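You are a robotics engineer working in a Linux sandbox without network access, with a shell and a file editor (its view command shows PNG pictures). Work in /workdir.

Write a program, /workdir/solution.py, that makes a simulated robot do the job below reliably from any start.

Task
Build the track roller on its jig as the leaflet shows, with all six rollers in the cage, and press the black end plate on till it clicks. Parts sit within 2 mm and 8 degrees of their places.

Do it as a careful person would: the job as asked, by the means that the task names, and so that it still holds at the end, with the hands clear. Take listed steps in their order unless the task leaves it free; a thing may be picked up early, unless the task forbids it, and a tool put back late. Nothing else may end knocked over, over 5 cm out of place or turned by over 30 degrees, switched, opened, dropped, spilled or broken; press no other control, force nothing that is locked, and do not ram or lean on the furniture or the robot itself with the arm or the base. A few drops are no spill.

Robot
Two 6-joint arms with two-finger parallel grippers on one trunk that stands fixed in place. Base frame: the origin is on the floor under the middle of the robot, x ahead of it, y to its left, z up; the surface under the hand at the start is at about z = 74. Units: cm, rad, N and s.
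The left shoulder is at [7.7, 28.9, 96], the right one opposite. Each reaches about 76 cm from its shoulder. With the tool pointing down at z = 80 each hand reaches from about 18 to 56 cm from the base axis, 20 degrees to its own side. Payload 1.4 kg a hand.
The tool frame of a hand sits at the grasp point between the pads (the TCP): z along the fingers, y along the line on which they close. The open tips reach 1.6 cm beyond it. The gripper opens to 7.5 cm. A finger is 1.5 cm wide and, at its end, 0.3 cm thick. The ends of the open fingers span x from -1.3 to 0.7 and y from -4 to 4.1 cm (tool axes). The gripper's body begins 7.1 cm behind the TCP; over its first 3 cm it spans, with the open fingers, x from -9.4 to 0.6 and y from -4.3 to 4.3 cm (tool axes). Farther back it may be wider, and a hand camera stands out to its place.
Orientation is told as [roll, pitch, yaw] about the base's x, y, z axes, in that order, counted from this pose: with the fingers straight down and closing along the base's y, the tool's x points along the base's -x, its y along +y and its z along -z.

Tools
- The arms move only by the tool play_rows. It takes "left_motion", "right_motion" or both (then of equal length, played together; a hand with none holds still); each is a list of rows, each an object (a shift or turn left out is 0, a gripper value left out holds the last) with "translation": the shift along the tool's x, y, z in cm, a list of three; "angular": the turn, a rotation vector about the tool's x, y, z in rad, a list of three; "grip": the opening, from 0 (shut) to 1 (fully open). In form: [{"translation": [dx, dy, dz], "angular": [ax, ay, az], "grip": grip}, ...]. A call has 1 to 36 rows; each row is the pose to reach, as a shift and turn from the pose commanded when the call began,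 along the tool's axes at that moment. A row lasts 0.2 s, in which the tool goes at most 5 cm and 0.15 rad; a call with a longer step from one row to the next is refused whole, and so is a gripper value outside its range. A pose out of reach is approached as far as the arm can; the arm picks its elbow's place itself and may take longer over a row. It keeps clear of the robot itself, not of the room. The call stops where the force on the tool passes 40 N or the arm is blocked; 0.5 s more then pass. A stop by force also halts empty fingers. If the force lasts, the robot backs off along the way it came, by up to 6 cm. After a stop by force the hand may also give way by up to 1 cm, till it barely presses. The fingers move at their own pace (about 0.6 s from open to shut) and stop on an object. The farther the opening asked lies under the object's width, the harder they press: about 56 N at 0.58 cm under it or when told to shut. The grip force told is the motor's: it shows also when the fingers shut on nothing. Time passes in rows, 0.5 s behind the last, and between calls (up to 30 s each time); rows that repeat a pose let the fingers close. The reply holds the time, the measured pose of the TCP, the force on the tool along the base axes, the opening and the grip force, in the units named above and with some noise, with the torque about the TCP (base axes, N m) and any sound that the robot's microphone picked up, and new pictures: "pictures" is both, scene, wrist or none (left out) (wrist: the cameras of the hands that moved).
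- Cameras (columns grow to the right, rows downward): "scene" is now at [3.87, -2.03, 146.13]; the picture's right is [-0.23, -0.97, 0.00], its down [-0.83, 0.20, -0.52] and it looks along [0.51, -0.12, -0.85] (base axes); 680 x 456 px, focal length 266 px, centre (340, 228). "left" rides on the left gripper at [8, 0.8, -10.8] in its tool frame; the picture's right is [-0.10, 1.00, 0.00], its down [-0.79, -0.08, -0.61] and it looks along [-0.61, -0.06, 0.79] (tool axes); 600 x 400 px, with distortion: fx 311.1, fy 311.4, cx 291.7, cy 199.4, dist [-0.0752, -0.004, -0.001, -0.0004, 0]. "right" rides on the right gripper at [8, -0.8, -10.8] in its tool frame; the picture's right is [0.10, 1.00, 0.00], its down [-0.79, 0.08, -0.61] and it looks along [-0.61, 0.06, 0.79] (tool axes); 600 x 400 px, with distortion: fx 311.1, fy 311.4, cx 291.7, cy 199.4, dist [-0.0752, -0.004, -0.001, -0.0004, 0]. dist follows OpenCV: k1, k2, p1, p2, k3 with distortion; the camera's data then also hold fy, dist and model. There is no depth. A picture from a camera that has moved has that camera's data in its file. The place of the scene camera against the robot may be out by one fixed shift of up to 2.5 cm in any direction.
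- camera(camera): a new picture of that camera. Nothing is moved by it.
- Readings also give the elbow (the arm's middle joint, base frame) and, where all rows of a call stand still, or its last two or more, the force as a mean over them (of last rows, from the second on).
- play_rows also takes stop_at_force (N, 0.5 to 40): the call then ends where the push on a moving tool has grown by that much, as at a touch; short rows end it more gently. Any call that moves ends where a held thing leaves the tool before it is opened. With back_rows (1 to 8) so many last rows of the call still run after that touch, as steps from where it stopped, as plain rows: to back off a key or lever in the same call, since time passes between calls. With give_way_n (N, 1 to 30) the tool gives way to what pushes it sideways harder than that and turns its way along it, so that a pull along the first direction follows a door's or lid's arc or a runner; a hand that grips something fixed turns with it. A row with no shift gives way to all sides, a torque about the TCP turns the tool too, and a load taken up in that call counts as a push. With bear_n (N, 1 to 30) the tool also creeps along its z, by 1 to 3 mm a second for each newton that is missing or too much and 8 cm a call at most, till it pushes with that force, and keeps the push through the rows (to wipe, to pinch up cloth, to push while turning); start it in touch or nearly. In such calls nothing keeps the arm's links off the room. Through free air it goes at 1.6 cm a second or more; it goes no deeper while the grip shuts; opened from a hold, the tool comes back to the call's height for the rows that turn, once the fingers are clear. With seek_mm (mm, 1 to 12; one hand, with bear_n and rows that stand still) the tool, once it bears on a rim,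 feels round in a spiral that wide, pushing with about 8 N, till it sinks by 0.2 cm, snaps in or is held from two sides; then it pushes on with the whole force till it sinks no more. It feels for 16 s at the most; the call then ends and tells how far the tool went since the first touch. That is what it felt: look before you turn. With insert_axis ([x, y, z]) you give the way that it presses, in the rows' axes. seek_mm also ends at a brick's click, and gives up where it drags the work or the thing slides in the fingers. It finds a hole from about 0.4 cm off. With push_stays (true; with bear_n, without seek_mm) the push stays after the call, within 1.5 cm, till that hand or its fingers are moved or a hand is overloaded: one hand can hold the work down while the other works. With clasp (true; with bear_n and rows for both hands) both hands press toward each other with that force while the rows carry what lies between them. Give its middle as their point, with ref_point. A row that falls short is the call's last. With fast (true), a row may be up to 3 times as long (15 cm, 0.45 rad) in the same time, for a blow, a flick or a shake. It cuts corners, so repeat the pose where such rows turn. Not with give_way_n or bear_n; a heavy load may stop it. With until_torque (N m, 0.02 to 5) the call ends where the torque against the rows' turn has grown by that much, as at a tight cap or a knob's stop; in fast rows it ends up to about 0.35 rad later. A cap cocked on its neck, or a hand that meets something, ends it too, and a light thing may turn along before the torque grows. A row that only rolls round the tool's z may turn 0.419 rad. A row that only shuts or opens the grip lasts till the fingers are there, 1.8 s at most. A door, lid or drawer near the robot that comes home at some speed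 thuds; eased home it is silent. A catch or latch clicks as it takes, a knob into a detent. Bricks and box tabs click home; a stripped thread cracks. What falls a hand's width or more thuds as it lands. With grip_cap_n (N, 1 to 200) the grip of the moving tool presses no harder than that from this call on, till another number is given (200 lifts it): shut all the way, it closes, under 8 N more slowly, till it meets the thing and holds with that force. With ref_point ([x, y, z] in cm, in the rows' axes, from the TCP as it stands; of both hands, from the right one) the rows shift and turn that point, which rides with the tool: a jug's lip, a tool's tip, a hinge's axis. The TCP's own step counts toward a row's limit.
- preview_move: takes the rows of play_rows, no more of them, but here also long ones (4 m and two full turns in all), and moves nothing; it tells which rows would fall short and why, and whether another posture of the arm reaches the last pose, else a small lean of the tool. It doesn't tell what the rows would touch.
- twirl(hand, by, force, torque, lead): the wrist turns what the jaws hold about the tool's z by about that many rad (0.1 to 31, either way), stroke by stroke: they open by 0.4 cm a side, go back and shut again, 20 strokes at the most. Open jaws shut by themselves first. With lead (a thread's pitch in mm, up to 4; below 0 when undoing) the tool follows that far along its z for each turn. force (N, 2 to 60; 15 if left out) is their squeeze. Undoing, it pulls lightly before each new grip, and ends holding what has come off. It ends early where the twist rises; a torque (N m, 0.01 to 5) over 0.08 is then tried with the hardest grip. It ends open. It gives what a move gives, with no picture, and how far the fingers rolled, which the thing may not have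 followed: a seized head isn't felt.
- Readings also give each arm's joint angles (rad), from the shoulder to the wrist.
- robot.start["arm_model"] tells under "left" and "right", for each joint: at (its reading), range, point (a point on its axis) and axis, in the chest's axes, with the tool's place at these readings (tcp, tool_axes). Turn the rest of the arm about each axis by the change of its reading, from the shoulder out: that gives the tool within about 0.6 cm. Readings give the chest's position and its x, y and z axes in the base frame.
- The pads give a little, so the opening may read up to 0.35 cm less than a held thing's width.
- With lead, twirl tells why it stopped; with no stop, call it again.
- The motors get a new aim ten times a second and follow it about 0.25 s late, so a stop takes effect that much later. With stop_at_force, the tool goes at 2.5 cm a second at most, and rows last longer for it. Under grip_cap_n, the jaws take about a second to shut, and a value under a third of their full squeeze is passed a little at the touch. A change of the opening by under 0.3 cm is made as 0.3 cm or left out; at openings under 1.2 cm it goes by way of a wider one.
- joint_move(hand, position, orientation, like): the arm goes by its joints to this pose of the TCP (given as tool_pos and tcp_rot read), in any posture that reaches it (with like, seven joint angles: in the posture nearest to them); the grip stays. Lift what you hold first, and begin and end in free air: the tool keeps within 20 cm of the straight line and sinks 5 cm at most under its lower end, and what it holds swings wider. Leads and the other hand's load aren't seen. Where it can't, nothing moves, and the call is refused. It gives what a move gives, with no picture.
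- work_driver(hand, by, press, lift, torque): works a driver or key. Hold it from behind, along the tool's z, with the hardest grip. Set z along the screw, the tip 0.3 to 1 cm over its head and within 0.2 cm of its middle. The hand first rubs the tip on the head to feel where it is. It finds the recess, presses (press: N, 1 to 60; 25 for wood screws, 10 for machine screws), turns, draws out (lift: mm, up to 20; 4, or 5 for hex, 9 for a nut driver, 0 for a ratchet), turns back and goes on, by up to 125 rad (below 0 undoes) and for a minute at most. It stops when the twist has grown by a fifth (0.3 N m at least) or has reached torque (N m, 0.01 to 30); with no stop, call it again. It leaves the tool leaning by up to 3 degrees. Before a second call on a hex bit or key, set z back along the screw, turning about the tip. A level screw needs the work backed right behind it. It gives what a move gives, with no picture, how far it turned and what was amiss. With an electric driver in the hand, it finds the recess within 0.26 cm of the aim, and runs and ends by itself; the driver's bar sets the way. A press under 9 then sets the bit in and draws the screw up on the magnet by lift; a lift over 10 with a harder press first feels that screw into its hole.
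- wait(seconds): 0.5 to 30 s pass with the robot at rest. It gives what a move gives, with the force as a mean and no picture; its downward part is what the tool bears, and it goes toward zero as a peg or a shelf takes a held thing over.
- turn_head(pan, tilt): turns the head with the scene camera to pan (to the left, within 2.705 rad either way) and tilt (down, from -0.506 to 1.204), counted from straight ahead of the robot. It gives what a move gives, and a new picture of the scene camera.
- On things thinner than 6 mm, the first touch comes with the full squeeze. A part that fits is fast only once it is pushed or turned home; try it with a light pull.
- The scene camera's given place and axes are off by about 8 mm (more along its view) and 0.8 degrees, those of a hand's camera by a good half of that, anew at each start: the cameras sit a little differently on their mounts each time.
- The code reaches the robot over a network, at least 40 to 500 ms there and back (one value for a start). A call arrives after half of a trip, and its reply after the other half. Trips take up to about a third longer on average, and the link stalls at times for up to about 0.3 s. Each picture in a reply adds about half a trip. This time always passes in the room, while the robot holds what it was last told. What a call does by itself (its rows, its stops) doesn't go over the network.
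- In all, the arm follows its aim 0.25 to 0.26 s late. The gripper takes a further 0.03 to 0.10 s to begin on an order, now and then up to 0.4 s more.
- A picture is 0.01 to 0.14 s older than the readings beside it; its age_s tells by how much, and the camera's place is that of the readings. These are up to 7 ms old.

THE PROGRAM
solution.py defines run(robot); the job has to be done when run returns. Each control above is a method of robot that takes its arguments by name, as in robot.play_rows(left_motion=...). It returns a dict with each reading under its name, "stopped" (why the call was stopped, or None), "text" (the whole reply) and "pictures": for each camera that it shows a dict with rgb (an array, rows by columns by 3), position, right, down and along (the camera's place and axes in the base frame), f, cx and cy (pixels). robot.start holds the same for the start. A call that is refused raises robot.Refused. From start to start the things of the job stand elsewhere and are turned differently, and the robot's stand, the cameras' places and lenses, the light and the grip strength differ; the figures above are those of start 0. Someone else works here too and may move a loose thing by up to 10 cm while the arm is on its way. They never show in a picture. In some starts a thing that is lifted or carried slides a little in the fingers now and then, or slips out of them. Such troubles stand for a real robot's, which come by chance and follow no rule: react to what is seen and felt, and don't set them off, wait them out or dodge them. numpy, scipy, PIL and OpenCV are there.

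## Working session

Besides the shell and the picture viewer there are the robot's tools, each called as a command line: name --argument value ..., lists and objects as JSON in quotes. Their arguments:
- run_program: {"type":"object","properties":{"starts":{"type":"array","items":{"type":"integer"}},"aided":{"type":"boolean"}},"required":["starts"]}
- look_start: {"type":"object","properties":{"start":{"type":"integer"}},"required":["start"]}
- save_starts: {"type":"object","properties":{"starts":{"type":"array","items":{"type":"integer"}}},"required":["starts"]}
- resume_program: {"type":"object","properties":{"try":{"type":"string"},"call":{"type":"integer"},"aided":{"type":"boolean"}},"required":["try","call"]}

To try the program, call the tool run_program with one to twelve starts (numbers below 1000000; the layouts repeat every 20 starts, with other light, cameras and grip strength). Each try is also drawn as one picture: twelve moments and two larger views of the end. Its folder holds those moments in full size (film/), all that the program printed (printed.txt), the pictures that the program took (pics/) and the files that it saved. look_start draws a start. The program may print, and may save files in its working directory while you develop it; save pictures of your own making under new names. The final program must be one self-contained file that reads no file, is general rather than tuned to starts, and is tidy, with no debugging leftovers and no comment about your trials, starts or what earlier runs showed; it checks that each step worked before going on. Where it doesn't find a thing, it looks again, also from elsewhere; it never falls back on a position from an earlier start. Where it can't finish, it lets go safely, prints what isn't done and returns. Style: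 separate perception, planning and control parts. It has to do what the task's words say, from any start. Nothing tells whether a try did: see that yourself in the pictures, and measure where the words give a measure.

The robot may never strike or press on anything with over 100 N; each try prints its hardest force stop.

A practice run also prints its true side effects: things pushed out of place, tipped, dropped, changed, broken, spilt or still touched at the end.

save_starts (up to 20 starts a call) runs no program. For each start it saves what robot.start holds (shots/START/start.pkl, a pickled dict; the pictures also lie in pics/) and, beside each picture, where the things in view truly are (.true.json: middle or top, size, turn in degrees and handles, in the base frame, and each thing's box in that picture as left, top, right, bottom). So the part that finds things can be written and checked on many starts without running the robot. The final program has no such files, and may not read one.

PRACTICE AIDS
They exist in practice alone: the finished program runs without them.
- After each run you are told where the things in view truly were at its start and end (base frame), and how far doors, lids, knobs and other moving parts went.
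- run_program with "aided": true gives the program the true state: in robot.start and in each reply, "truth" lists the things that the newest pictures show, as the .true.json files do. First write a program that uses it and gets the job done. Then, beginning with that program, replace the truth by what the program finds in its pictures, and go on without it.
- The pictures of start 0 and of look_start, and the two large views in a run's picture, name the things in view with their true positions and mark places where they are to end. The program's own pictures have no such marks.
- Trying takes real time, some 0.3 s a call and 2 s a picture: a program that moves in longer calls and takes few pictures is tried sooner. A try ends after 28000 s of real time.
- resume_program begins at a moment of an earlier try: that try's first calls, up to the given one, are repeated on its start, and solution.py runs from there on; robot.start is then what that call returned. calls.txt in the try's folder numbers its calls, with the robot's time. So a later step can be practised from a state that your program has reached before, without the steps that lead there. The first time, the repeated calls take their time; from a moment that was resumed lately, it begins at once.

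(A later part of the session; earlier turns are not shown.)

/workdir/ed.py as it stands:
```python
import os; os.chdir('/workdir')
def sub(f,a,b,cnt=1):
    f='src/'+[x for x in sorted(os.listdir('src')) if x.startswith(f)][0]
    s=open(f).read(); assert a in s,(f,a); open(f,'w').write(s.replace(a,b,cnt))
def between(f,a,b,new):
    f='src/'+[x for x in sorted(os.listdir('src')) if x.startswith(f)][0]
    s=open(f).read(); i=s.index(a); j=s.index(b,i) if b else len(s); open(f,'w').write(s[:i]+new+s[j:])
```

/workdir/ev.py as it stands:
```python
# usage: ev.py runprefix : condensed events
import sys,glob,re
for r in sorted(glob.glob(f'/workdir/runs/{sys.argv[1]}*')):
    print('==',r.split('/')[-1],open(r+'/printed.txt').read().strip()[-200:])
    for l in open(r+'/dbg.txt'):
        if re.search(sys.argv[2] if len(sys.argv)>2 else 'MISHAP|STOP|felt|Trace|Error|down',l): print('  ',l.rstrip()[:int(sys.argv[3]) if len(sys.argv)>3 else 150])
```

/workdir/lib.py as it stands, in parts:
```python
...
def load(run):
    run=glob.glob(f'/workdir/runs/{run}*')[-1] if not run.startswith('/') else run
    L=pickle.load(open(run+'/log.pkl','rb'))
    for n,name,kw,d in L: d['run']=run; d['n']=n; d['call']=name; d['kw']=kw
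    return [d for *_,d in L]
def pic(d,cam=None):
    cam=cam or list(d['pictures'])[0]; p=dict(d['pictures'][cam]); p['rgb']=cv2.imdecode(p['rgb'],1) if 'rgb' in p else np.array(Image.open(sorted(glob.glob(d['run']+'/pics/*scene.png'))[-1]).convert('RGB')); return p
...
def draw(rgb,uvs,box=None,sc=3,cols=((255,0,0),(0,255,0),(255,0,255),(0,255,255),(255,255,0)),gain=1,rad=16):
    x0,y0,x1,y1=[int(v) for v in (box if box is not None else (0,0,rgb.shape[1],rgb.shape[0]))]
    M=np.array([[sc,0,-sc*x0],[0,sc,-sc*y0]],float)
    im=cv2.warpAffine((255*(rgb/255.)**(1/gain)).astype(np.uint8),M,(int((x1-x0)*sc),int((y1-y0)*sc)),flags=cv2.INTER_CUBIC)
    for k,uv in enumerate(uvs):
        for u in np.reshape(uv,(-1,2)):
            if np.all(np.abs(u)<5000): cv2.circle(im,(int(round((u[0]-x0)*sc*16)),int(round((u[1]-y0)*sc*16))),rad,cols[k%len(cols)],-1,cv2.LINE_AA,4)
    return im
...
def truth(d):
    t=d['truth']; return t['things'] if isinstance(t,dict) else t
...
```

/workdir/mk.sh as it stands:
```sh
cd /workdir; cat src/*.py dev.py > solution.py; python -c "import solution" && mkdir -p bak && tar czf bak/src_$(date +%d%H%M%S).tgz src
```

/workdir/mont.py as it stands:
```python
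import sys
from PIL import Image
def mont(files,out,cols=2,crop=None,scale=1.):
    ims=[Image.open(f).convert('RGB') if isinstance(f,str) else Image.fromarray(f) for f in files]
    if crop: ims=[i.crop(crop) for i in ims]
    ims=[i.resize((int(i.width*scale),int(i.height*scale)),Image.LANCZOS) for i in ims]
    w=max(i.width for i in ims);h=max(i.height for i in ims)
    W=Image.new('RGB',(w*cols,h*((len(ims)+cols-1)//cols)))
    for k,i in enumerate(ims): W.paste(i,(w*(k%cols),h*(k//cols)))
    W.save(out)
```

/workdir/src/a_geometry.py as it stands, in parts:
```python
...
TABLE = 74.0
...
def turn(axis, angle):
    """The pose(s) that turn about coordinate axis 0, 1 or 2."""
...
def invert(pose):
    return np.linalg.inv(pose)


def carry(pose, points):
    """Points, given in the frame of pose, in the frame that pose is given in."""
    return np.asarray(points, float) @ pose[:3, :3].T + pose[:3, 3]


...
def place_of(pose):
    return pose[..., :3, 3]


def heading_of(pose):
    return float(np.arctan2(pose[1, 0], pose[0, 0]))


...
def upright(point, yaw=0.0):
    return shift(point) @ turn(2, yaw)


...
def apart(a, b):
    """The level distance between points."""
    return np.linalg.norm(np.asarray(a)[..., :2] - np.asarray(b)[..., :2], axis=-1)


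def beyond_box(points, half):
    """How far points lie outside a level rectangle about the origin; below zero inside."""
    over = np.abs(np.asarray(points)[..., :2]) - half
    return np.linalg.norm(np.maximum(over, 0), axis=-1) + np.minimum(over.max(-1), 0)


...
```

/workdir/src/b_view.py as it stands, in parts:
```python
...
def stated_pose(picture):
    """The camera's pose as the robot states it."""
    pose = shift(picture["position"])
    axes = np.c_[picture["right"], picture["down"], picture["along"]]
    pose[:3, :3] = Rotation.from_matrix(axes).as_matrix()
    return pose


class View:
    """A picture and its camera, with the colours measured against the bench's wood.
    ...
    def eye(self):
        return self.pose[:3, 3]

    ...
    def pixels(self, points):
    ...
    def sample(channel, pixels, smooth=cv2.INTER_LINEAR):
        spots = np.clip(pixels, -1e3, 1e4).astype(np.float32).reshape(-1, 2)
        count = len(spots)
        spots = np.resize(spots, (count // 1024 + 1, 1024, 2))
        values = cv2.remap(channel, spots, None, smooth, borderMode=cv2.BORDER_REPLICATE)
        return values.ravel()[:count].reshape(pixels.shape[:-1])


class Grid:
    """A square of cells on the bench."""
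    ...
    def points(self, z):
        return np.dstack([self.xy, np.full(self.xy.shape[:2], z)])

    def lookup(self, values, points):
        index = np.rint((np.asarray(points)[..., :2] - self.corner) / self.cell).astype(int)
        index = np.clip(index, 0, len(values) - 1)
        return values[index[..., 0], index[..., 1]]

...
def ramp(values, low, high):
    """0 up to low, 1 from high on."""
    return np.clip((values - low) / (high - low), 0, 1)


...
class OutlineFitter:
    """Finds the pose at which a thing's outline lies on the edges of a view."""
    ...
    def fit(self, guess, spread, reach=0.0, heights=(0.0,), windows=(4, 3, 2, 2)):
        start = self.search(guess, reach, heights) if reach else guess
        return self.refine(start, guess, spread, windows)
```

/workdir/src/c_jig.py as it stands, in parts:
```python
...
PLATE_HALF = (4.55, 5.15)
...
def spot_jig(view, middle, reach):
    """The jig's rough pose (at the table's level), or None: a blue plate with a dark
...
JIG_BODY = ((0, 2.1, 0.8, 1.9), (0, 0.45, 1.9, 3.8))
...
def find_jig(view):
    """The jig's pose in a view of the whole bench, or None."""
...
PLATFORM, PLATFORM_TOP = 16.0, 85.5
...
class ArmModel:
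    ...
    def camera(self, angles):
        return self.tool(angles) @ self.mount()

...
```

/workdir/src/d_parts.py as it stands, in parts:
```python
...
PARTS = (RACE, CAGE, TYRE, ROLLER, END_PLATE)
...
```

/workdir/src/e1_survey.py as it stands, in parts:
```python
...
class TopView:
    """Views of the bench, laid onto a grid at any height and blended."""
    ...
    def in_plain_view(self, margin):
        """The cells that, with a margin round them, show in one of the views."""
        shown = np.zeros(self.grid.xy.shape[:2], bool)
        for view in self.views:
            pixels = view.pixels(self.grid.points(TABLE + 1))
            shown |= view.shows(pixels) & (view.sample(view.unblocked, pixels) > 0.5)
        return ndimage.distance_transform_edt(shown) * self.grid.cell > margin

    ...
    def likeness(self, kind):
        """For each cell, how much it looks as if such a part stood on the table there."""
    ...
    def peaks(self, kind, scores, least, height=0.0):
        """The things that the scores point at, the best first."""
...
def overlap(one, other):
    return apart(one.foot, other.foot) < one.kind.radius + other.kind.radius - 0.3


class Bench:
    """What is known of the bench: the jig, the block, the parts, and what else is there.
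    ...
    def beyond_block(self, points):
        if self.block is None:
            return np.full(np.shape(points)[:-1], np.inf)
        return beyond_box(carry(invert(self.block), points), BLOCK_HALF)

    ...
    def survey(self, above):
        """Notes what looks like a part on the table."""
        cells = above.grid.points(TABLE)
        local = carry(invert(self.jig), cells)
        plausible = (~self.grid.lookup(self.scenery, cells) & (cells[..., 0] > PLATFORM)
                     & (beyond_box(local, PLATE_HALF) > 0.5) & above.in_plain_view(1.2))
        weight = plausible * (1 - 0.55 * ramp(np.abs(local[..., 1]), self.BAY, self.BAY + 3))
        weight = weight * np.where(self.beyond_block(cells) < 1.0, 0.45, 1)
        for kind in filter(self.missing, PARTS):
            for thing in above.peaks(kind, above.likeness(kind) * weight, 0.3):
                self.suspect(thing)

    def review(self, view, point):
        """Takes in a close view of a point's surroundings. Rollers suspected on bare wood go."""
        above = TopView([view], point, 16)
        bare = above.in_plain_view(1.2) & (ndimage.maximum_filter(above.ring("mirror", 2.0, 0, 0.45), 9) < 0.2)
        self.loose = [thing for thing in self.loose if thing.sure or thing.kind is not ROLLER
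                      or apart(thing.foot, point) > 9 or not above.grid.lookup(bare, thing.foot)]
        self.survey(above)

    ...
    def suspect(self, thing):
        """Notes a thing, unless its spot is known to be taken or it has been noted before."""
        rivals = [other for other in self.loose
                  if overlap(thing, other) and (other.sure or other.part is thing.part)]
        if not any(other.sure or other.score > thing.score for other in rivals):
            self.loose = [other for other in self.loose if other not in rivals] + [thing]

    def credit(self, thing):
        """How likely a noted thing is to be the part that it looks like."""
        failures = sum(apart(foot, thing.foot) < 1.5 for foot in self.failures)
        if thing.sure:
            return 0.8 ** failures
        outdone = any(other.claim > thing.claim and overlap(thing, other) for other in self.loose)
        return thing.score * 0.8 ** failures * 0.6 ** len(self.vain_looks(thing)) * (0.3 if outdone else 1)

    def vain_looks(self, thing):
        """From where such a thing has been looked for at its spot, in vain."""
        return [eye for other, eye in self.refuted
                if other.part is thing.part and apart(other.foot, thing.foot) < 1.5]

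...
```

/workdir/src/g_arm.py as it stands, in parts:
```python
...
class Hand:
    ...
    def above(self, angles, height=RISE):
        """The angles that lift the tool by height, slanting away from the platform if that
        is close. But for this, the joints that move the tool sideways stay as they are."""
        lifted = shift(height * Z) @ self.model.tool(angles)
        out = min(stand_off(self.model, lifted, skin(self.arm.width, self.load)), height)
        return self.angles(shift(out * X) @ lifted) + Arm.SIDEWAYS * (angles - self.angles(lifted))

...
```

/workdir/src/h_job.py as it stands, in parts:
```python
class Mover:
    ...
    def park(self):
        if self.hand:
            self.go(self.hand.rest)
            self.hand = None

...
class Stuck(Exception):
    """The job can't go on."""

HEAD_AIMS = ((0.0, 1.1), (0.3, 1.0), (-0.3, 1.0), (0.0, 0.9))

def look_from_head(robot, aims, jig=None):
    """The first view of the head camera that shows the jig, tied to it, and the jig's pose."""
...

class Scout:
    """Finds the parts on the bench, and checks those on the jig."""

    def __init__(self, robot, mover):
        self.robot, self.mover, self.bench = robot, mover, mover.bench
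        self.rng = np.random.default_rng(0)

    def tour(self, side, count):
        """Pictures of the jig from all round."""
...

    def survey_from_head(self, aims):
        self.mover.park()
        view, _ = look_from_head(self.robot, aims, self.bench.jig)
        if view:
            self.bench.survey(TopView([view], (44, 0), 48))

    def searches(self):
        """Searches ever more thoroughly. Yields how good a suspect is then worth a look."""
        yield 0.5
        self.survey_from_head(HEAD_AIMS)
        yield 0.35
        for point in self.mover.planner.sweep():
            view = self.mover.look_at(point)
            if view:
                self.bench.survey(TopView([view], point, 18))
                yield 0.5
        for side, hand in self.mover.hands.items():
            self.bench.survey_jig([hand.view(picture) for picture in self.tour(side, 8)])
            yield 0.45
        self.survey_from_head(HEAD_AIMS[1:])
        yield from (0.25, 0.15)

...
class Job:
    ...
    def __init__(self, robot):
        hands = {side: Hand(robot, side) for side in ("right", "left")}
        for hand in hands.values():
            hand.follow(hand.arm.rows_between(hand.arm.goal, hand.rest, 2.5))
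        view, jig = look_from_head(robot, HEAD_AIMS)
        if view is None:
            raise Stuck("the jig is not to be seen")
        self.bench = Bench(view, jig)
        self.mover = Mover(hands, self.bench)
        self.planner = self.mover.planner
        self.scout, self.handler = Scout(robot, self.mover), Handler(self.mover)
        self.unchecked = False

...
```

View /workdir/a.png

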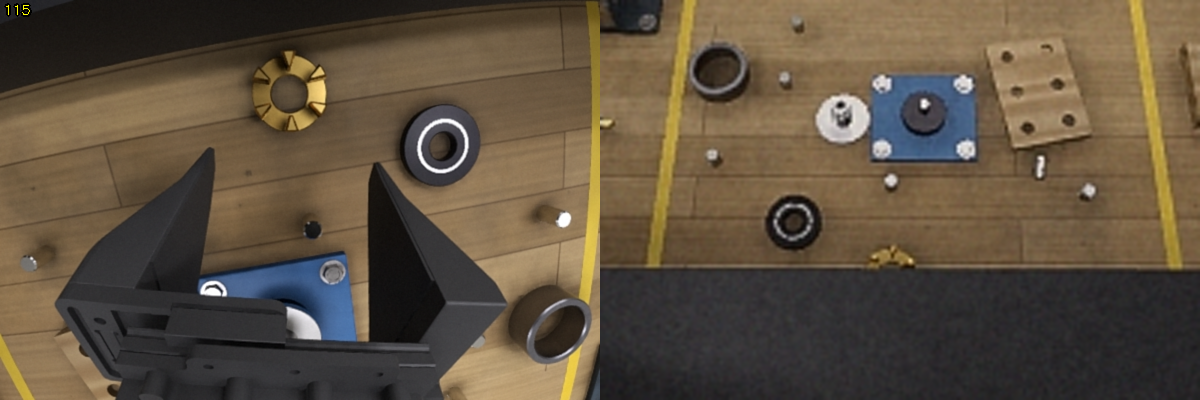

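```bash
cd /workdir && cat > e4.py <<'E'
from ed import *
between('e1','''        local = carry(invert(self.jig), cells)
        plausible''','    def review','''        plausible = (~self.grid.lookup(self.scenery, cells) & (cells[..., 0] > PLATFORM)
                     & (beyond_box(carry(invert(self.jig), cells), PLATE_HALF) > 0.5) & above.in_plain_view(1.2))
        for kind in filter(self.missing, PARTS):
            for thing in above.peaks(kind, above.likeness(kind) * plausible, 0.3):
                self.suspect(thing)

''')
between('e1','    def credit(self','    def vain_looks','''    def credit(self, thing):
        """How likely a noted thing is to be the part that it looks like."""
        credit = 0.8 ** sum(apart(foot, thing.foot) < 1.5 for foot in self.failures)
        if thing.sure:
            return credit
        outdone = any(other.claim > thing.claim and overlap(thing, other) for other in self.loose)
        astray = ramp(abs(carry(invert(self.jig), thing.foot)[1]), self.BAY, self.BAY + 3)
        return (credit * thing.score * 0.6 ** len(self.vain_looks(thing)) * (1 - 0.5 * astray)
                * (0.3 if outdone else 1) * (0.45 if self.beyond_block(thing.foot) < 1.0 else 1))

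''')
between('h_','HEAD_AIMS = ','class Scout','''class Head:
    """The head camera. Its first sight of the jig sets the room's frame."""

    AIMS = ((0.0, 1.1), (0.3, 1.0), (-0.3, 1.0), (0.0, 0.9))

    def __init__(self, robot):
        self.robot, self.error = robot, np.eye(4)

    def view(self, pan, tilt):
        picture = self.robot.turn_head(pan=pan, tilt=tilt)["pictures"]["scene"]
        return View(picture, self.error @ stated_pose(picture))

    def first_look(self):
        """The bench, as the first view that has the jig in it shows it."""
        for aim in self.AIMS:
            view = self.view(*aim)
            seen = find_jig(view)
            if seen is not None:
                seen = seen @ turn(2, np.pi * (seen[0, 0] < 0))
                jig = upright(np.r_[place_of(seen)[:2], TABLE], heading_of(seen))
                self.error = jig @ invert(seen)
                view.pose = self.error @ view.pose
                return Bench(view, jig)
        raise Stuck("the jig is not to be seen")


''')
sub('h_','''    def __init__(self, robot, mover):
        self.robot, self.mover, self.bench = robot, mover, mover.bench
        self.rng''','''    def __init__(self, head, mover):
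        self.head, self.mover, self.bench = head, mover, mover.bench
        self.rng''')
between('h_','    def survey_from_head','    def searches','''    def survey_from_head(self, aims):
        self.mover.park()
        for aim in aims:
            self.bench.survey(TopView([self.head.view(*aim)], (44, 0), 48))

''')
sub('h_','self.survey_from_head(HEAD_AIMS)','self.survey_from_head(Head.AIMS[:1])')
sub('h_','self.survey_from_head(HEAD_AIMS[1:])','self.survey_from_head(Head.AIMS[1:3])')
sub('h_','''        view, jig = look_from_head(robot, HEAD_AIMS)
        if view is None:
            raise Stuck("the jig is not to be seen")
        self.bench = Bench(view, jig)
''','''        head = Head(robot)
        self.bench = head.first_look()
''')
sub('h_','Scout(robot, self.mover)','Scout(head, self.mover)')
sub('h_','''                yield 0.5
        for side''','''                yield 0.4
        for side''')
sub('h_','''            yield 0.45
''','''            yield 0.35
''')
sub('h_','yield from (0.25, 0.15)','yield from (0.25, 0.15, 0.08)')
E
python e4.py && sh mk.sh; for r in 110:155 119:327 119:466; do s=${r%:*}; n=${r#*:}; awk -v n=$n '$1>n-9 && $1<n+12' runs/022_start$s/dbg.txt | grep -v -E ' jig | off ' | cut -c1-130; echo; done; python - <<'E'
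from lib import *
for s,n in (('110',155),('119',327),('119',466)):
    L=load('022_start'+s)
    for d in L[n-2:n+1]:
        side=[k for k in d['kw'] if 'motion' in k][0][:-7]; print(d['n'],len(d['kw'][side+'_motion']),d[side+'_tool_pos'],d[side+'_width'],d[side+'_grasp_force'],d.get('heard'),d['t'])
E
```

```text
147 locate cage 0.49 1.00 [1.3 0.6 0.0]
151 locate cage 0.49 1.00 [0.4 -0.2 0.0]
153   shut 4.39 [1.0 0.4 -0.0]
154 load 0.48 0.91 [-0.1 0.0 0.1 0.0 -0.1 -0.9]
155 STOPPED stopped in row 5 (left hand): the held thing left the tool; the commanded pose is now the measured one
155 MISHAP the cage left the fingers
160 recognise cage [30.6 24.4 74.0] 1.00 [[1.00 [-0.8 0.0 0.0]]]
160 locate cage 0.53 1.00 [6.4 1.1 0.0]
160 TAKE cage [30.4 24.5 74.0] left 1.10 [70.5 8.0] [330.7 8.0]
164 locate cage 0.50 1.00 [0.6 -1.1 0.0]
166 locate cage 0.52 1.00 [0.2 -0.1 0.0]

322 locate roller 0.67 1.00 [0.3 -0.9 0.0]
324   shut 1.05 [-0.7 -0.5 -0.0]
325 load 0.55 0.54 [0.2 -0.2 -0.0 0.0 0.0 -0.0]
327 STOPPED stopped in row 6 (right hand): the held thing left the tool; the commanded pose is now the measured one
327 MISHAP the roller left the fingers
337 work roller 1.26 0.31 1.00 [-0.2 -0.2 12.2 0.0 -0.2 -0.0]
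337 work roller 2.10 0.39 1.00 [-0.5 0.5 19.3 -0.5 -0.4 -0.0]
337 work roller 2.10 0.38 1.00 [0.6 -1.3 22.0 1.4 0.5 -0.0]

461 locate end plate 0.69 1.00 [-0.0 -0.4 -0.0]
463   shut 5.08 [-0.4 0.4 0.3]
464 load 0.70 0.94 [0.1 -0.1 -0.1 -0.0 0.1 -0.0]
466 STOPPED stopped in row 5 (right hand): the held thing left the tool; the commanded pose is now the measured one
466 MISHAP the end plate left the fingers
471 work end plate 0.00 0.25 1.00 [-0.5 -2.3 -2.5 0.9 -0.4 -0.0]
471 work end plate 0.48 0.34 1.00 [-0.3 0.3 9.1 -0.3 0.3 -0.0]
471 work end plate 0.80 0.34 1.00 [-0.1 0.3 10.0 -0.4 0.3 0.0]
476 work end plate 0.00 0.25 1.00 [-0.1 -2.2 -1.6 0.9 -1.5 0.0]
476 work end plate 0.48 0.24 1.00 [0.5 0.1 6.1 1.7 0.2 0.0]
476 work end plate 0.80 0.25 1.00 [0.1 -1.0 7.4 1.7 0.6 0.0]

153 3 [30.57, 24.14, 76.17] 4.39 55.8 None 405.8
154 1 [30.57, 24.15, 76.17] 4.39 55.8 None 406.6
155 5 [30.59, 24.08, 78.42] 0.0 42.5 None 408.4
325 1 [22.87, 0.83, 76.74] 1.05 52.1 None 852.5
326 6 [22.73, 0.39, 78.53] 1.05 52.2 None 854.5
327 20 [24.66, 0.35, 80.4] 0.0 39.9 None 856.3
464 1 [43.92, -7.86, 75.92] 5.08 52.6 None 1225.8
465 4 [43.65, -8.03, 76.16] 5.08 52.4 None 1227.3
466 13 [42.43, -6.03, 79.72] 0.0 37.5 None 1228.9
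```

run_program --starts '[103,101,104,108,109,111,115,116,118]' --aided true

```text
start 103: the program ran to its end; ended at 3316 s after 1160 calls; force stops 1, the hardest at 40 N; side effects: type red tipped; type green was pushed out of place; type red was pushed out of place; picture: runs/023_start103/film.png
truly, at the start (base frame, cm): flanged inner race middle [33.6, 6.6, 75.8], turned -96.0 degrees; brass cage middle [18.5, 1.7, 74.9], turned 23.0 degrees; steel tyre middle [38.4, 19.1, 75.2], turned 153.0 degrees; bearing roller middle [44.1, 11.5, 75.0], turned -61.0 degrees; bearing roller middle [28.4, -12.7, 74.6], turned 80.0 degrees; bearing roller middle [26.7, 1.7, 75.0], turned 40.0 degrees; bearing roller middle [29.2, 18.7, 75.0], turned -102.0 degrees; bearing roller middle [25.8, -16.9, 75.0], turned -141.0 degrees; bearing roller middle [37.5, 12.4, 75.0], turned -9.0 degrees; black end plate middle [23.1, 10.8, 74.4], turned 65.0 degrees; blue hose plug middle [32.9, 31.4, 74.7], turned -180.0 degrees; roller block middle [36.7, -12.9, 74.6], turned -79.0 degrees; green hose plug middle [23.9, 33.9, 74.7], turned -180.0 degrees; green steel type middle [34.9, -30.3, 77.0], turned -90.0 degrees; yellow hose plug middle [37.4, 44.9, 74.7], turned -180.0 degrees; red hose plug middle [28.4, 46.9, 74.7], turned -180.0 degrees
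truly, at the end (base frame, cm): flanged inner race middle [33.8, -1.5, 77.8], turned -70.0 degrees; brass cage middle [33.9, -1.4, 77.4], turned -152.0 degrees; steel tyre middle [33.9, -1.5, 77.7], turned 149.0 degrees; bearing roller middle [33.8, -3.1, 77.8], turned 142.0 degrees; bearing roller middle [28.4, -12.7, 74.6], turned 80.0 degrees; bearing roller middle [32.4, -2.2, 77.8], turned -30.0 degrees; bearing roller middle [32.5, -0.5, 77.8], turned -75.0 degrees; bearing roller middle [35.3, -2.3, 77.8], turned -116.0 degrees; bearing roller middle [35.4, -0.6, 77.8], turned -44.0 degrees; black end plate middle [23.1, 10.8, 74.4], turned 65.0 degrees; red hose plug middle [28.4, 46.9, 74.7], turned -180.0 degrees; green hose plug middle [23.9, 33.9, 74.7], turned -180.0 degrees; blue steel type middle [34.9, -61.3, 77.0], turned 0.0 degrees; yellow hose plug middle [37.4, 44.9, 74.7], turned -180.0 degrees; orange steel type middle [34.9, -65.7, 77.0], turned -90.0 degrees; white steel type middle [39.7, -34.8, 77.0], turned -179.0 degrees
Not done: the roller doesn't go in; not fitted: 1 x roller, 1 x end plate.

start 101: the program ran to its end; ended at 1353 s after 507 calls; force stops 0; side effects: none; picture: runs/023_start101/film.png
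truly, at the start (base frame, cm): flanged inner race middle [32.2, 5.3, 75.8], turned -36.0 degrees; brass cage middle [52.5, -11.0, 74.9], turned 32.0 degrees; steel tyre middle [47.8, 15.3, 75.2], turned -150.0 degrees; bearing roller middle [51.0, -3.3, 75.0], turned 135.0 degrees; bearing roller middle [33.4, -10.2, 75.0], turned -81.0 degrees; bearing roller middle [41.2, 7.7, 75.0], turned -9.0 degrees; bearing roller middle [54.6, -2.2, 75.0], turned 38.0 degrees; bearing roller middle [28.4, 15.5, 75.0], turned -64.0 degrees; bearing roller middle [50.3, -22.9, 75.0], turned -50.0 degrees; black end plate middle [29.9, -19.7, 74.4], turned -41.0 degrees; roller block middle [42.3, -15.0, 74.6], turned -90.0 degrees; green steel type middle [44.9, -30.3, 77.0], turned -90.0 degrees; green hose plug middle [33.9, 33.9, 74.7], turned -180.0 degrees; blue hose plug middle [42.9, 31.4, 74.7], turned -180.0 degrees; red steel type middle [44.9, -34.7, 77.0], turned 0.0 degrees; purple steel type middle [49.7, -30.3, 77.0], turned -90.0 degrees
truly, at the end (base frame, cm): flanged inner race middle [43.8, -1.5, 77.8], turned -136.0 degrees; brass cage middle [43.9, -1.5, 77.4], turned 30.0 degrees; steel tyre middle [43.9, -1.5, 77.7], turned -159.0 degrees; bearing roller middle [42.4, -2.3, 77.8], turned -5.0 degrees; bearing roller middle [43.8, -3.1, 77.8], turned 113.0 degrees; bearing roller middle [42.4, -0.7, 77.8], turned -82.0 degrees; bearing roller middle [45.3, -0.6, 77.8], turned -106.0 degrees; black end plate middle [43.8, -1.5, 79.3], turned -171.0 degrees; red hose plug middle [38.4, 46.9, 74.7], turned -180.0 degrees; green hose plug middle [33.9, 33.9, 74.7], turned -180.0 degrees; red steel type middle [44.9, -34.7, 77.0], turned 0.0 degrees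; blue steel type middle [44.9, -61.3, 77.0], turned 0.0 degrees; green steel type middle [44.9, -30.3, 77.0], turned -90.0 degrees; yellow hose plug middle [47.4, 44.9, 74.7], turned -180.0 degrees; blue hose plug middle [42.9, 31.4, 74.7], turned -180.0 degrees; orange steel type middle [44.9, -65.7, 77.0], turned -90.0 degrees
The track roller is built.

start 104: the program ran to its end; ended at 16 s after 6 calls; force stops 0; side effects: none; picture: runs/023_start104/film.png
truly, at the start (base frame, cm): flanged inner race middle [44.1, -28.2, 75.8], turned -156.0 degrees; brass cage middle [42.4, 4.7, 74.9], turned 153.0 degrees; steel tyre middle [33.3, 3.5, 75.2], turned 74.0 degrees; bearing roller middle [16.6, -13.6, 75.0], turned 175.0 degrees; bearing roller middle [51.2, -17.0, 75.0], turned 131.0 degrees; bearing roller middle [32.1, -27.2, 75.0], turned -135.0 degrees; bearing roller middle [50.4, -0.2, 75.0], turned 174.0 degrees; bearing roller middle [46.1, -20.5, 75.0], turned 173.0 degrees; bearing roller middle [24.6, 0.1, 75.0], turned -124.0 degrees; black end plate middle [45.3, -13.0, 74.4], turned -12.0 degrees; roller block middle [32.3, -20.0, 74.6], turned -90.0 degrees; green steel type middle [34.9, -35.3, 77.0], turned -90.0 degrees; purple steel type middle [39.7, -35.3, 77.0], turned -90.0 degrees; red steel type middle [34.9, -39.7, 77.0], turned 0.0 degrees; type block middle [37.3, -37.5, 75.1], turned -90.0 degrees; white steel type middle [39.7, -39.7, 77.0], turned -180.0 degrees
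truly, at the end (base frame, cm): flanged inner race middle [44.1, -28.2, 75.8], turned -156.0 degrees; brass cage middle [42.4, 4.7, 74.9], turned 153.0 degrees; steel tyre middle [33.3, 3.5, 75.2], turned 74.0 degrees; bearing roller middle [16.6, -13.6, 75.0], turned 175.0 degrees; bearing roller middle [32.1, -27.2, 75.0], turned -135.0 degrees; bearing roller middle [50.4, -0.2, 75.0], turned 174.0 degrees; bearing roller middle [46.1, -20.5, 75.0], turned 173.0 degrees; bearing roller middle [24.6, 0.1, 75.0], turned -124.0 degrees; black end plate middle [45.3, -13.0, 74.4], turned -12.0 degrees; red hose plug middle [28.4, 41.9, 74.7], turned -180.0 degrees; red steel type middle [34.9, -39.7, 77.0], turned 0.0 degrees; green steel type middle [34.9, -35.3, 77.0], turned -90.0 degrees; white steel type middle [39.7, -39.7, 77.0], turned -180.0 degrees; type block middle [37.3, -37.5, 75.1], turned -90.0 degrees; green hose plug middle [23.9, 28.9, 74.7], turned -180.0 degrees; purple steel type middle [39.7, -35.3, 77.0], turned -90.0 degrees
Nothing is done: the jig is not to be seen.

start 108: the program ran to its end; ended at 1665 s after 599 calls; force stops 0; side effects: none; picture: runs/023_start108/film.png
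truly, at the start (base frame, cm): flanged inner race middle [46.5, 6.4, 75.8], turned 95.0 degrees; brass cage middle [26.1, -10.4, 74.9], turned 97.0 degrees; steel tyre middle [39.4, 17.4, 75.2], turned 73.0 degrees; bearing roller middle [35.9, -13.4, 74.6], turned -180.0 degrees; bearing roller middle [21.6, -3.5, 75.0], turned 96.0 degrees; bearing roller middle [49.5, -7.6, 75.0], turned 97.0 degrees; bearing roller middle [25.8, -3.7, 75.0], turned -120.0 degrees; bearing roller middle [45.8, -23.9, 75.0], turned 104.0 degrees; bearing roller middle [56.2, -11.5, 75.0], turned -179.0 degrees; black end plate middle [25.1, -23.2, 74.4], turned -53.0 degrees; roller block middle [37.3, -20.0, 74.6], turned -90.0 degrees; green hose plug middle [28.9, 28.9, 74.7], turned -180.0 degrees; blue hose plug middle [37.9, 26.4, 74.7], turned -180.0 degrees; green steel type middle [39.9, -35.3, 77.0], turned -90.0 degrees; purple steel type middle [44.7, -35.3, 77.0], turned -90.0 degrees; red hose plug middle [33.4, 41.9, 74.7], turned -180.0 degrees
truly, at the end (base frame, cm): flanged inner race middle [38.8, -6.5, 77.8], turned 75.0 degrees; steel tyre middle [38.9, -6.5, 77.7], turned 43.0 degrees; black end plate middle [38.8, -6.5, 79.3], turned -73.0 degrees; red hose plug middle [33.4, 41.9, 74.7], turned -180.0 degrees; red steel type middle [39.9, -39.7, 77.0], turned 0.0 degrees; green hose plug middle [28.9, 28.9, 74.7], turned -180.0 degrees; green steel type middle [39.9, -35.3, 77.0], turned -90.0 degrees; yellow hose plug middle [42.4, 39.9, 74.7], turned -180.0 degrees; white steel type middle [44.7, -39.7, 77.0], turned -180.0 degrees; type block middle [42.3, -37.5, 75.1], turned -90.0 degrees; blue steel type middle [39.9, -66.3, 77.0], turned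 0.0 degrees; purple steel type middle [44.7, -35.3, 77.0], turned -90.0 degrees; blue hose plug middle [37.9, 26.4, 74.7], turned -180.0 degrees; orange steel type middle [39.9, -70.7, 77.0], turned -90.0 degrees; yellow steel type middle [44.7, -66.3, 77.0], turned -90.0 degrees; type block middle [42.3, -68.5, 75.1], turned -90.0 degrees
The track roller is built.

start 109: the program ran to its end; ended at 807 s after 275 calls; force stops 0; side effects: none; picture: runs/023_start109/film.png
truly, at the start (base frame, cm): flanged inner race middle [52.8, 0.4, 75.8], turned 128.0 degrees; brass cage middle [49.6, -15.6, 74.9], turned 103.0 degrees; steel tyre middle [38.5, 20.6, 75.2], turned -88.0 degrees; bearing roller middle [30.0, -3.4, 75.0], turned -131.0 degrees; bearing roller middle [29.8, -8.2, 75.0], turned 82.0 degrees; bearing roller middle [39.0, 11.6, 75.0], turned 146.0 degrees; bearing roller middle [42.9, 8.7, 75.0], turned 87.0 degrees; bearing roller middle [40.9, 5.1, 75.0], turned -150.0 degrees; bearing roller middle [24.2, -11.8, 75.0], turned -11.0 degrees; black end plate middle [24.1, -1.8, 74.4], turned -117.0 degrees; roller block middle [37.3, -15.0, 74.6], turned -90.0 degrees; green steel type middle [39.9, -30.3, 77.0], turned -90.0 degrees; purple steel type middle [44.7, -30.3, 77.0], turned -90.0 degrees; red steel type middle [39.9, -34.7, 77.0], turned 0.0 degrees; type block middle [42.3, -32.5, 75.1], turned -90.0 degrees; blue hose plug middle [37.9, 31.4, 74.7], turned -180.0 degrees
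truly, at the end (base frame, cm): flanged inner race middle [52.8, 0.4, 75.8], turned 128.0 degrees; brass cage middle [49.6, -15.6, 74.9], turned 103.0 degrees; steel tyre middle [38.5, 20.6, 75.2], turned -88.0 degrees; bearing roller middle [30.0, -3.4, 75.0], turned -131.0 degrees; bearing roller middle [39.0, 11.6, 75.0], turned 146.0 degrees; bearing roller middle [42.9, 8.7, 75.0], turned 87.0 degrees; black end plate middle [24.1, -1.8, 74.4], turned -117.0 degrees; red hose plug middle [33.4, 46.9, 74.7], turned -180.0 degrees; green hose plug middle [28.9, 33.9, 74.7], turned -180.0 degrees; red steel type middle [39.9, -34.7, 77.0], turned 0.0 degrees; blue steel type middle [39.9, -61.3, 77.0], turned 0.0 degrees; green steel type middle [39.9, -30.3, 77.0], turned -90.0 degrees; yellow hose plug middle [42.4, 44.9, 74.7], turned -180.0 degrees; orange steel type middle [39.9, -65.7, 77.0], turned -90.0 degrees; white steel type middle [44.7, -34.7, 77.0], turned -180.0 degrees; blue hose plug middle [37.9, 31.4, 74.7], turned -180.0 degrees
Not done: the roller is no longer there; not fitted: 1 x inner race, 1 x cage, 1 x tyre, 6 x roller, 1 x end plate.

start 111: the program ran to its end; ended at 1246 s after 468 calls; force stops 0; side effects: none; picture: runs/023_start111/film.png
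truly, at the start (base frame, cm): flanged inner race middle [39.7, 21.0, 75.8], turned -175.0 degrees; brass cage middle [57.7, 30.1, 74.9], turned 154.0 degrees; steel tyre middle [48.8, 26.0, 75.2], turned 170.0 degrees; bearing roller middle [35.6, 6.7, 75.0], turned 14.0 degrees; bearing roller middle [44.2, 5.4, 75.8], turned -28.0 degrees; bearing roller middle [58.5, 17.9, 75.0], turned -153.0 degrees; bearing roller middle [34.1, 10.2, 75.0], turned -95.0 degrees; bearing roller middle [51.2, 15.7, 75.0], turned 144.0 degrees; bearing roller middle [52.9, 8.6, 75.0], turned -52.0 degrees; black end plate middle [53.6, 1.8, 74.4], turned 159.0 degrees; red steel type middle [44.9, -24.7, 77.0], turned 0.0 degrees; orange steel type middle [44.9, -55.7, 77.0], turned -90.0 degrees; type block middle [47.3, -53.5, 75.1], turned -90.0 degrees; green steel type middle [44.9, -20.3, 77.0], turned -90.0 degrees; white steel type middle [49.7, -24.7, 77.0], turned -180.0 degrees; brass wedge middle [55.8, -43.0, 77.2], turned -90.0 degrees
truly, at the end (base frame, cm): flanged inner race middle [43.8, 8.5, 77.8], turned 177.0 degrees; steel tyre middle [43.8, 8.5, 77.7], turned 139.0 degrees; black end plate middle [43.8, 8.5, 79.3], turned 150.0 degrees; green hose plug middle [33.9, 43.9, 74.7], turned -180.0 degrees; red hose plug middle [38.4, 56.9, 74.7], turned -180.0 degrees; blue steel type middle [44.9, -51.3, 77.0], turned 0.0 degrees; blue hose plug middle [42.9, 41.4, 74.7], turned -180.0 degrees; orange steel type middle [44.9, -55.7, 77.0], turned -90.0 degrees; type block middle [47.3, -53.5, 75.1], turned -90.0 degrees; yellow steel type middle [49.7, -51.3, 77.0], turned -90.0 degrees; yellow hose plug middle [47.4, 54.9, 74.7], turned -180.0 degrees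; red steel type middle [44.9, -24.7, 77.0], turned 0.0 degrees
The track roller is built.

start 115: the program ran to its end; ended at 3234 s after 1281 calls; force stops 0; side effects: end plate is still touched; picture: runs/023_start115/film.png
truly, at the start (base frame, cm): flanged inner race middle [31.8, 4.1, 75.8], turned -149.0 degrees; brass cage middle [30.9, 35.7, 74.9], turned 47.0 degrees; steel tyre middle [46.5, 24.4, 75.2], turned 59.0 degrees; bearing roller middle [56.3, -3.5, 75.0], turned -5.0 degrees; bearing roller middle [32.6, -11.4, 75.0], turned -136.0 degrees; bearing roller middle [38.0, 1.7, 75.0], turned 34.0 degrees; bearing roller middle [51.6, 17.5, 75.0], turned 53.0 degrees; bearing roller middle [34.4, 11.1, 75.0], turned 114.0 degrees; bearing roller middle [55.2, 2.8, 75.0], turned -111.0 degrees; black end plate middle [54.4, 10.6, 74.4], turned -43.0 degrees; blue steel type middle [44.9, -51.3, 77.0], turned 0.0 degrees; orange steel type middle [44.9, -55.7, 77.0], turned -90.0 degrees; yellow steel type middle [49.7, -51.3, 77.0], turned -90.0 degrees; type block middle [47.3, -53.5, 75.1], turned -90.0 degrees; blue hose plug middle [42.9, 41.4, 74.7], turned -180.0 degrees; red steel type middle [44.9, -24.7, 77.0], turned 0.0 degrees
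truly, at the end (base frame, cm): flanged inner race middle [43.8, 8.5, 77.8], turned -129.0 degrees; brass cage middle [43.8, 8.6, 77.4], turned -30.0 degrees; steel tyre middle [43.9, 8.6, 77.7], turned 39.0 degrees; bearing roller middle [44.0, 10.2, 78.7], turned 99.0 degrees; bearing roller middle [45.4, 9.4, 77.9], turned 8.0 degrees; black end plate middle [43.8, 8.5, 79.7], turned -137.0 degrees; roller block middle [42.3, -5.0, 74.6], turned -90.0 degrees; green steel type middle [44.9, -20.3, 77.0], turned -90.0 degrees; purple steel type middle [49.7, -20.3, 77.0], turned -90.0 degrees; type block middle [47.3, -22.5, 75.1], turned -90.0 degrees; leaflet middle [76.1, 14.6, 87.3], turned -98.0 degrees; red steel type middle [44.9, -24.7, 77.0], turned 0.0 degrees; white steel type middle [49.7, -24.7, 77.0], turned -180.0 degrees; blue steel type middle [44.9, -51.3, 77.0], turned 0.0 degrees; orange steel type middle [44.9, -55.7, 77.0], turned -90.0 degrees; type block middle [47.3, -53.5, 75.1], turned -90.0 degrees
^^^^^^^^^^^^^^
  File "solution.py", line 1544, in send
    self.read(self.robot.play_rows(**{self.side + "_motion": rows}, **options))
              ~~~~~~~~~~~~~~~~~~~~^^^^^^^^^^^^^^^^^^^^^^^^^^^^^^^^^^^^^^^^^^^^
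  File "solution.py", line 2239, in f
    s.n+=1; d=getattr(s.r,n)(*a,**kw); s.log.append((s.n,n,kw,s.strip(d)))
              ~~~~~~~~~~~~~~^^^^^^^^^
           ~~~~~~~~~~~~^^
Refused: 32 is not a number from 1 to 30

start 116: the program ran to its end; ended at 1183 s after 427 calls; force stops 0; side effects: none; picture: runs/023_start116/film.png
truly, at the start (base frame, cm): flanged inner race middle [50.9, -16.1, 75.8], turned 130.0 degrees; brass cage middle [34.2, 15.1, 74.9], turned 10.0 degrees; steel tyre middle [43.9, 13.0, 75.2], turned 124.0 degrees; bearing roller middle [53.3, -27.4, 75.0], turned -141.0 degrees; bearing roller middle [47.6, -2.0, 75.0], turned -66.0 degrees; bearing roller middle [51.9, -7.9, 75.0], turned -13.0 degrees; bearing roller middle [44.0, -21.6, 75.0], turned -65.0 degrees; bearing roller middle [29.0, -6.7, 75.0], turned -69.0 degrees; bearing roller middle [26.8, -10.6, 75.0], turned 87.0 degrees; black end plate middle [52.3, 4.1, 74.4], turned 165.0 degrees; green steel type middle [39.9, -30.3, 77.0], turned -90.0 degrees; red hose plug middle [33.4, 46.9, 74.7], turned -180.0 degrees; green hose plug middle [28.9, 33.9, 74.7], turned -180.0 degrees; roller block middle [37.3, -15.0, 74.6], turned -90.0 degrees; red steel type middle [39.9, -34.7, 77.0], turned 0.0 degrees; purple steel type middle [44.7, -30.3, 77.0], turned -90.0 degrees
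truly, at the end (base frame, cm): flanged inner race middle [38.8, -1.5, 77.8], turned -120.0 degrees; steel tyre middle [38.9, -1.5, 77.7], turned 55.0 degrees; black end plate middle [38.8, -1.5, 79.3], turned 135.0 degrees; red hose plug middle [33.4, 46.9, 74.7], turned -180.0 degrees; green hose plug middle [28.9, 33.9, 74.7], turned -180.0 degrees; red steel type middle [39.9, -34.7, 77.0], turned 0.0 degrees; blue steel type middle [39.9, -61.3, 77.0], turned 0.0 degrees; yellow hose plug middle [42.4, 44.9, 74.7], turned -180.0 degrees; green steel type middle [39.9, -30.3, 77.0], turned -90.0 degrees; blue hose plug middle [37.9, 31.4, 74.7], turned -180.0 degrees; orange steel type middle [39.9, -65.7, 77.0], turned -90.0 degrees; white steel type middle [44.7, -34.7, 77.0], turned -180.0 degrees; yellow steel type middle [44.7, -61.3, 77.0], turned -90.0 degrees; type block middle [42.3, -32.5, 75.1], turned -90.0 degrees; type block middle [42.3, -63.5, 75.1], turned -90.0 degrees; purple steel type middle [44.7, -30.3, 77.0], turned -90.0 degrees
The track roller is built.

start 118: the program ran to its end; ended at 1128 s after 419 calls; force stops 0; side effects: none; picture: runs/023_start118/film.png
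truly, at the start (base frame, cm): flanged inner race middle [29.3, 15.2, 75.8], turned -143.0 degrees; brass cage middle [47.6, -13.2, 74.9], turned -177.0 degrees; steel tyre middle [53.3, 7.4, 75.2], turned -68.0 degrees; bearing roller middle [31.9, 1.7, 75.0], turned 25.0 degrees; bearing roller middle [24.3, -16.5, 75.0], turned 168.0 degrees; bearing roller middle [31.4, -13.1, 75.0], turned 141.0 degrees; bearing roller middle [48.6, -3.0, 75.0], turned -90.0 degrees; bearing roller middle [31.2, -28.0, 75.0], turned 69.0 degrees; bearing roller middle [30.7, -6.4, 75.0], turned 14.0 degrees; black end plate middle [53.3, -21.4, 74.4], turned 168.0 degrees; roller block middle [37.3, -20.0, 74.6], turned -90.0 degrees; blue hose plug middle [37.9, 26.4, 74.7], turned -180.0 degrees; green hose plug middle [28.9, 28.9, 74.7], turned -180.0 degrees; green steel type middle [39.9, -35.3, 77.0], turned -90.0 degrees; purple steel type middle [44.7, -35.3, 77.0], turned -90.0 degrees; red steel type middle [39.9, -39.7, 77.0], turned 0.0 degrees
truly, at the end (base frame, cm): flanged inner race middle [38.8, -6.5, 77.8], turned 126.0 degrees; brass cage middle [38.9, -6.5, 77.4], turned -150.0 degrees; steel tyre middle [38.9, -6.6, 77.7], turned -89.0 degrees; bearing roller middle [38.8, -4.8, 77.8], turned -24.0 degrees; bearing roller middle [38.9, -8.2, 77.8], turned 7.0 degrees; bearing roller middle [40.4, -7.4, 77.8], turned -10.0 degrees; bearing roller middle [37.4, -7.4, 77.8], turned 40.0 degrees; bearing roller middle [37.4, -5.7, 77.8], turned -91.0 degrees; bearing roller middle [40.3, -5.7, 77.8], turned -96.0 degrees; black end plate middle [38.8, -6.5, 79.3], turned 97.0 degrees; red hose plug middle [33.4, 41.9, 74.7], turned -180.0 degrees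; red steel type middle [39.9, -39.7, 77.0], turned 0.0 degrees; green hose plug middle [28.9, 28.9, 74.7], turned -180.0 degrees; green steel type middle [39.9, -35.3, 77.0], turned -90.0 degrees; yellow hose plug middle [42.4, 39.9, 74.7], turned -180.0 degrees; white steel type middle [44.7, -39.7, 77.0], turned -180.0 degrees
The track roller is built.
```

```bash
cd /workdir; python ev.py 023 'MISHAP|STOP' 90 | awk '{k=$0; sub(/^ *[0-9]+ /,"",k); if(k==p){n++}else{if(n)print "      x" n+1; n=0; print}; p=k}' | head -70; python - <<'E'
from lib import *
L=load('023_start104'); ims=[]
for d in L[3:7]:
    p=pic(d,'scene'); v=View(p,stated_pose(p)); r=spot_jig(v,(42,0),32); print(r is not None and place_of(r))
    if r is not None:
        for a in (0,np.pi/2):
            f=OutlineFitter(v,jig_outline,JIG_BODY).fit(r@turn(2,a),[1,1,1.2,.01,.01,.1],windows=(2,2,1.5,1.5)); print('  ',f.support)
p=pic(L[3],'scene'); v=View(p,stated_pose(p)); c=v.pixels([33.8,-6.5,74])
print(v.sample(v.hue,v.pixels(np.array([[33.8,-3.,74.8],[33.8,-10,74.8],[37,-6.5,74.8]]))))
mont([p['rgb'],draw(p['rgb'],[],box=(*(c-45),*(c+45)),sc=456/90)],'a.png',2)
E
```

```text
== 023_start101 The track roller is built.
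== 023_start103 Not done: the roller doesn't go in; not fitted: 1 x roller, 1 x end plate.
   251 MISHAP the fallen roller is out of reach
      x4
   578 MISHAP the roller doesn't go in
      x2
   803 STOPPED stopped in row 6 (right hand): the arm was blocked; the commanded pose is now 
   803 MISHAP the right arm was stopped: stopped in row 6 (right hand): the arm was blocked; 
   856 STOPPED stopped in row 1 (right hand): the force on the tool passed its limit at 40 N 
   856 MISHAP the roller left the fingers
   892 MISHAP the fingers missed the roller
      x3
   1033 MISHAP the roller doesn't go in
      x2
== 023_start104 Nothing is done: the jig is not to be seen.
== 023_start108 The track roller is built.
   131 STOPPED stopped in row 5 (left hand): the held thing left the tool; the commanded pose
   131 MISHAP the cage left the fingers
   418 STOPPED stopped in row 8 (right hand): the held thing left the tool; the commanded pos
   418 MISHAP the roller left the fingers
   447 MISHAP the fingers missed the roller
      x2
== 023_start109 Not done: the roller is no longer there; not fitted: 1 x inner race, 1 x cage, 1 x tyre, 6 x roller, 1 x end plate.
   85 MISHAP the fingers missed the roller
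      x10
   273 MISHAP the roller is no longer there
== 023_start111 The track roller is built.
== 023_start115 , line 67, in call
           ~~~~~~~~~~~~^^
Refused: 32 is not a number from 1 to 30
   485 MISHAP the end plate doesn't go in
      x9
== 023_start116 The track roller is built.
== 023_start118 The track roller is built.
False
False
False
False
[ 0.727  0.55  -0.063]
```

View /workdir/a.png

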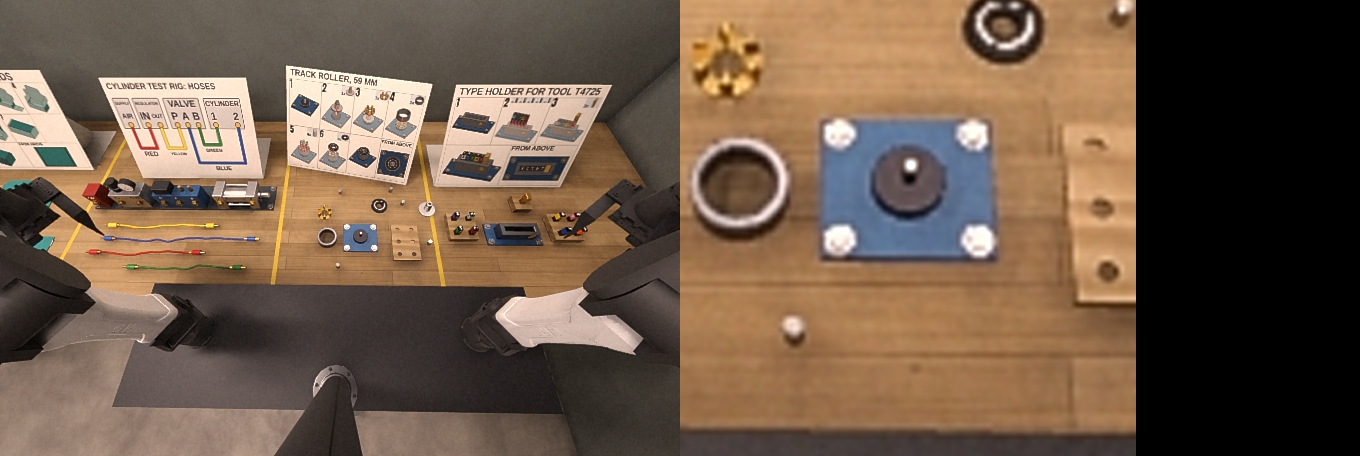

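```bash
cd /workdir && cat > t25.py <<'E'
from lib import *
def old(rgb):
    red,green,blue=rgb[::3,::3].reshape(-1,3).T.astype(float); w=(red>45)&(blue<0.8*red)&(blue>0.3*red)&(green>1.12*blue)
    return np.median(blue[w]/(red[w]+1)),np.median(red[w]),w.mean()
for r in sorted(glob.glob('runs/02[123]_*')+glob.glob('runs/01[89]_*')):
    L=load('/workdir/'+r); p=pic(L[3],'scene'); v=View(p,stated_pose(p))
    b=[t for t in truth(L[3]) if t['name']=='roller block']
    c=np.r_[b[0]['centre'][:2],74] if b else np.array([40,-5,74])
    px=v.pixels(Grid(c+[0,8,0],12,0.5).points(74)); rgb=np.stack([v.sample(p['rgb'][...,k].astype(np.float32),px) for k in range(3)],-1).reshape(-1,3)
    wood=np.median(rgb,0); o=old(p['rgb']); s=''
    for side in('left','right'):
        a=np.array([old(pic(d)['rgb']) for d in L[4::3] if side in d['pictures']])
        if len(a): s+=' | %s %.2f..%.2f..%.2f lvl %3.0f..%3.0f'%(side[0],*np.percentile(a[:,0],[0,50,100]),a[:,1].min(),a[:,1].max())
    print(r[5:8],r[-3:],wood.astype(int),'%.2f est %.2f %3.0f'%(wood[2]/wood[0],o[0],o[1]),s)
E
python t25.py
```

```text
018 102 [181 148 103] 0.57 est 0.52 167  | l 0.49..0.52..0.56 lvl 141..224 | r 0.52..0.54..0.57 lvl 142..184
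018 105 [150 130  92] 0.61 est 0.58 145  | l 0.55..0.60..0.61 lvl 159..197 | r 0.53..0.55..0.58 lvl 146..192
019 100 [181 138  94] 0.52 est 0.52 164  | l 0.52..0.55..0.56 lvl 156..184 | r 0.52..0.54..0.56 lvl 151..201
019 103 [134 110  84] 0.63 est 0.55 122  | r 0.58..0.59..0.63 lvl 124..159
019 107 [186 154 109] 0.59 est 0.53 175  | l 0.50..0.53..0.55 lvl 141..183 | r 0.50..0.52..0.53 lvl 137..177
019 117 [223 187 135] 0.61 est 0.57 215  | l 0.52..0.52..0.52 lvl 167..168 | r 0.55..0.56..0.67 lvl 124..199
021 103 [134 110  84] 0.63 est 0.55 122  | l 0.59..0.60..0.60 lvl 133..153 | r 0.55..0.61..0.62 lvl 110..162
021 106 [178 150 103] 0.58 est 0.56 155  | l 0.53..0.54..0.58 lvl 166..194 | r 0.56..0.58..0.60 lvl 155..214
021 112 [132 118  93] 0.71 est 0.64 116  | l 0.60..0.62..0.64 lvl 146..192 | r 0.54..0.56..0.59 lvl 140..187
021 117 [223 187 134] 0.60 est 0.57 215  | l 0.49..0.52..0.54 lvl 136..189 | r 0.54..0.55..0.57 lvl 171..214
022 103 [134 110  84] 0.63 est 0.55 122  | l 0.59..0.60..0.61 lvl 121..166 | r 0.55..0.61..0.62 lvl 106..164
022 110 [202 172 130] 0.64 est 0.59 198  | l 0.54..0.56..0.58 lvl 152..189 | r 0.56..0.57..0.60 lvl 157..185
022 112 [132 118  93] 0.71 est 0.64 116  | l 0.60..0.62..0.65 lvl 140..181 | r 0.56..0.58..0.59 lvl 139..186
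022 113 [129 109  79] 0.61 est 0.56 108  | l 0.56..0.57..0.60 lvl 104..132 | r 0.51..0.53..0.55 lvl 112..148
022 114 [153 125  92] 0.60 est 0.57 143  | l 0.57..0.59..0.62 lvl 121..160 | r 0.57..0.58..0.62 lvl 124..152
022 119 [157 134 100] 0.64 est 0.58 141  | l 0.54..0.55..0.59 lvl 120..168 | r 0.58..0.61..0.62 lvl  94..153
023 101 [169 149 111] 0.66 est 0.63 164  | l 0.61..0.62..0.64 lvl 161..175 | r 0.67..0.70..0.73 lvl 139..194
023 103 [134 110  84] 0.63 est 0.55 122  | l 0.56..0.59..0.62 lvl 112..166 | r 0.57..0.60..0.62 lvl 114..162
023 104 [180 134  95] 0.53 est 0.68 145 
023 108 [164 135  95] 0.58 est 0.54 150  | l 0.52..0.54..0.55 lvl 128..172 | r 0.49..0.51..0.52 lvl 120..158
023 109 [133 111  78] 0.59 est 0.56 128  | l 0.57..0.59..0.61 lvl 134..160 | r 0.56..0.59..0.61 lvl 140..169
023 111 [156 136 102] 0.66 est 0.60 152  | l 0.57..0.59..0.61 lvl 114..157 | r 0.55..0.56..0.59 lvl 157..175
023 115 [155 129 102] 0.66 est 0.58 151  | l 0.59..0.62..0.65 lvl 129..190 | r 0.61..0.63..0.66 lvl 146..195
023 116 [189 159 119] 0.63 est 0.58 179  | l 0.57..0.58..0.59 lvl 158..168 | r 0.52..0.55..0.57 lvl 147..181
023 118 [149 128  92] 0.62 est 0.58 142  | l 0.58..0.58..0.59 lvl 128..154 | r 0.56..0.58..0.60 lvl 123..154
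```

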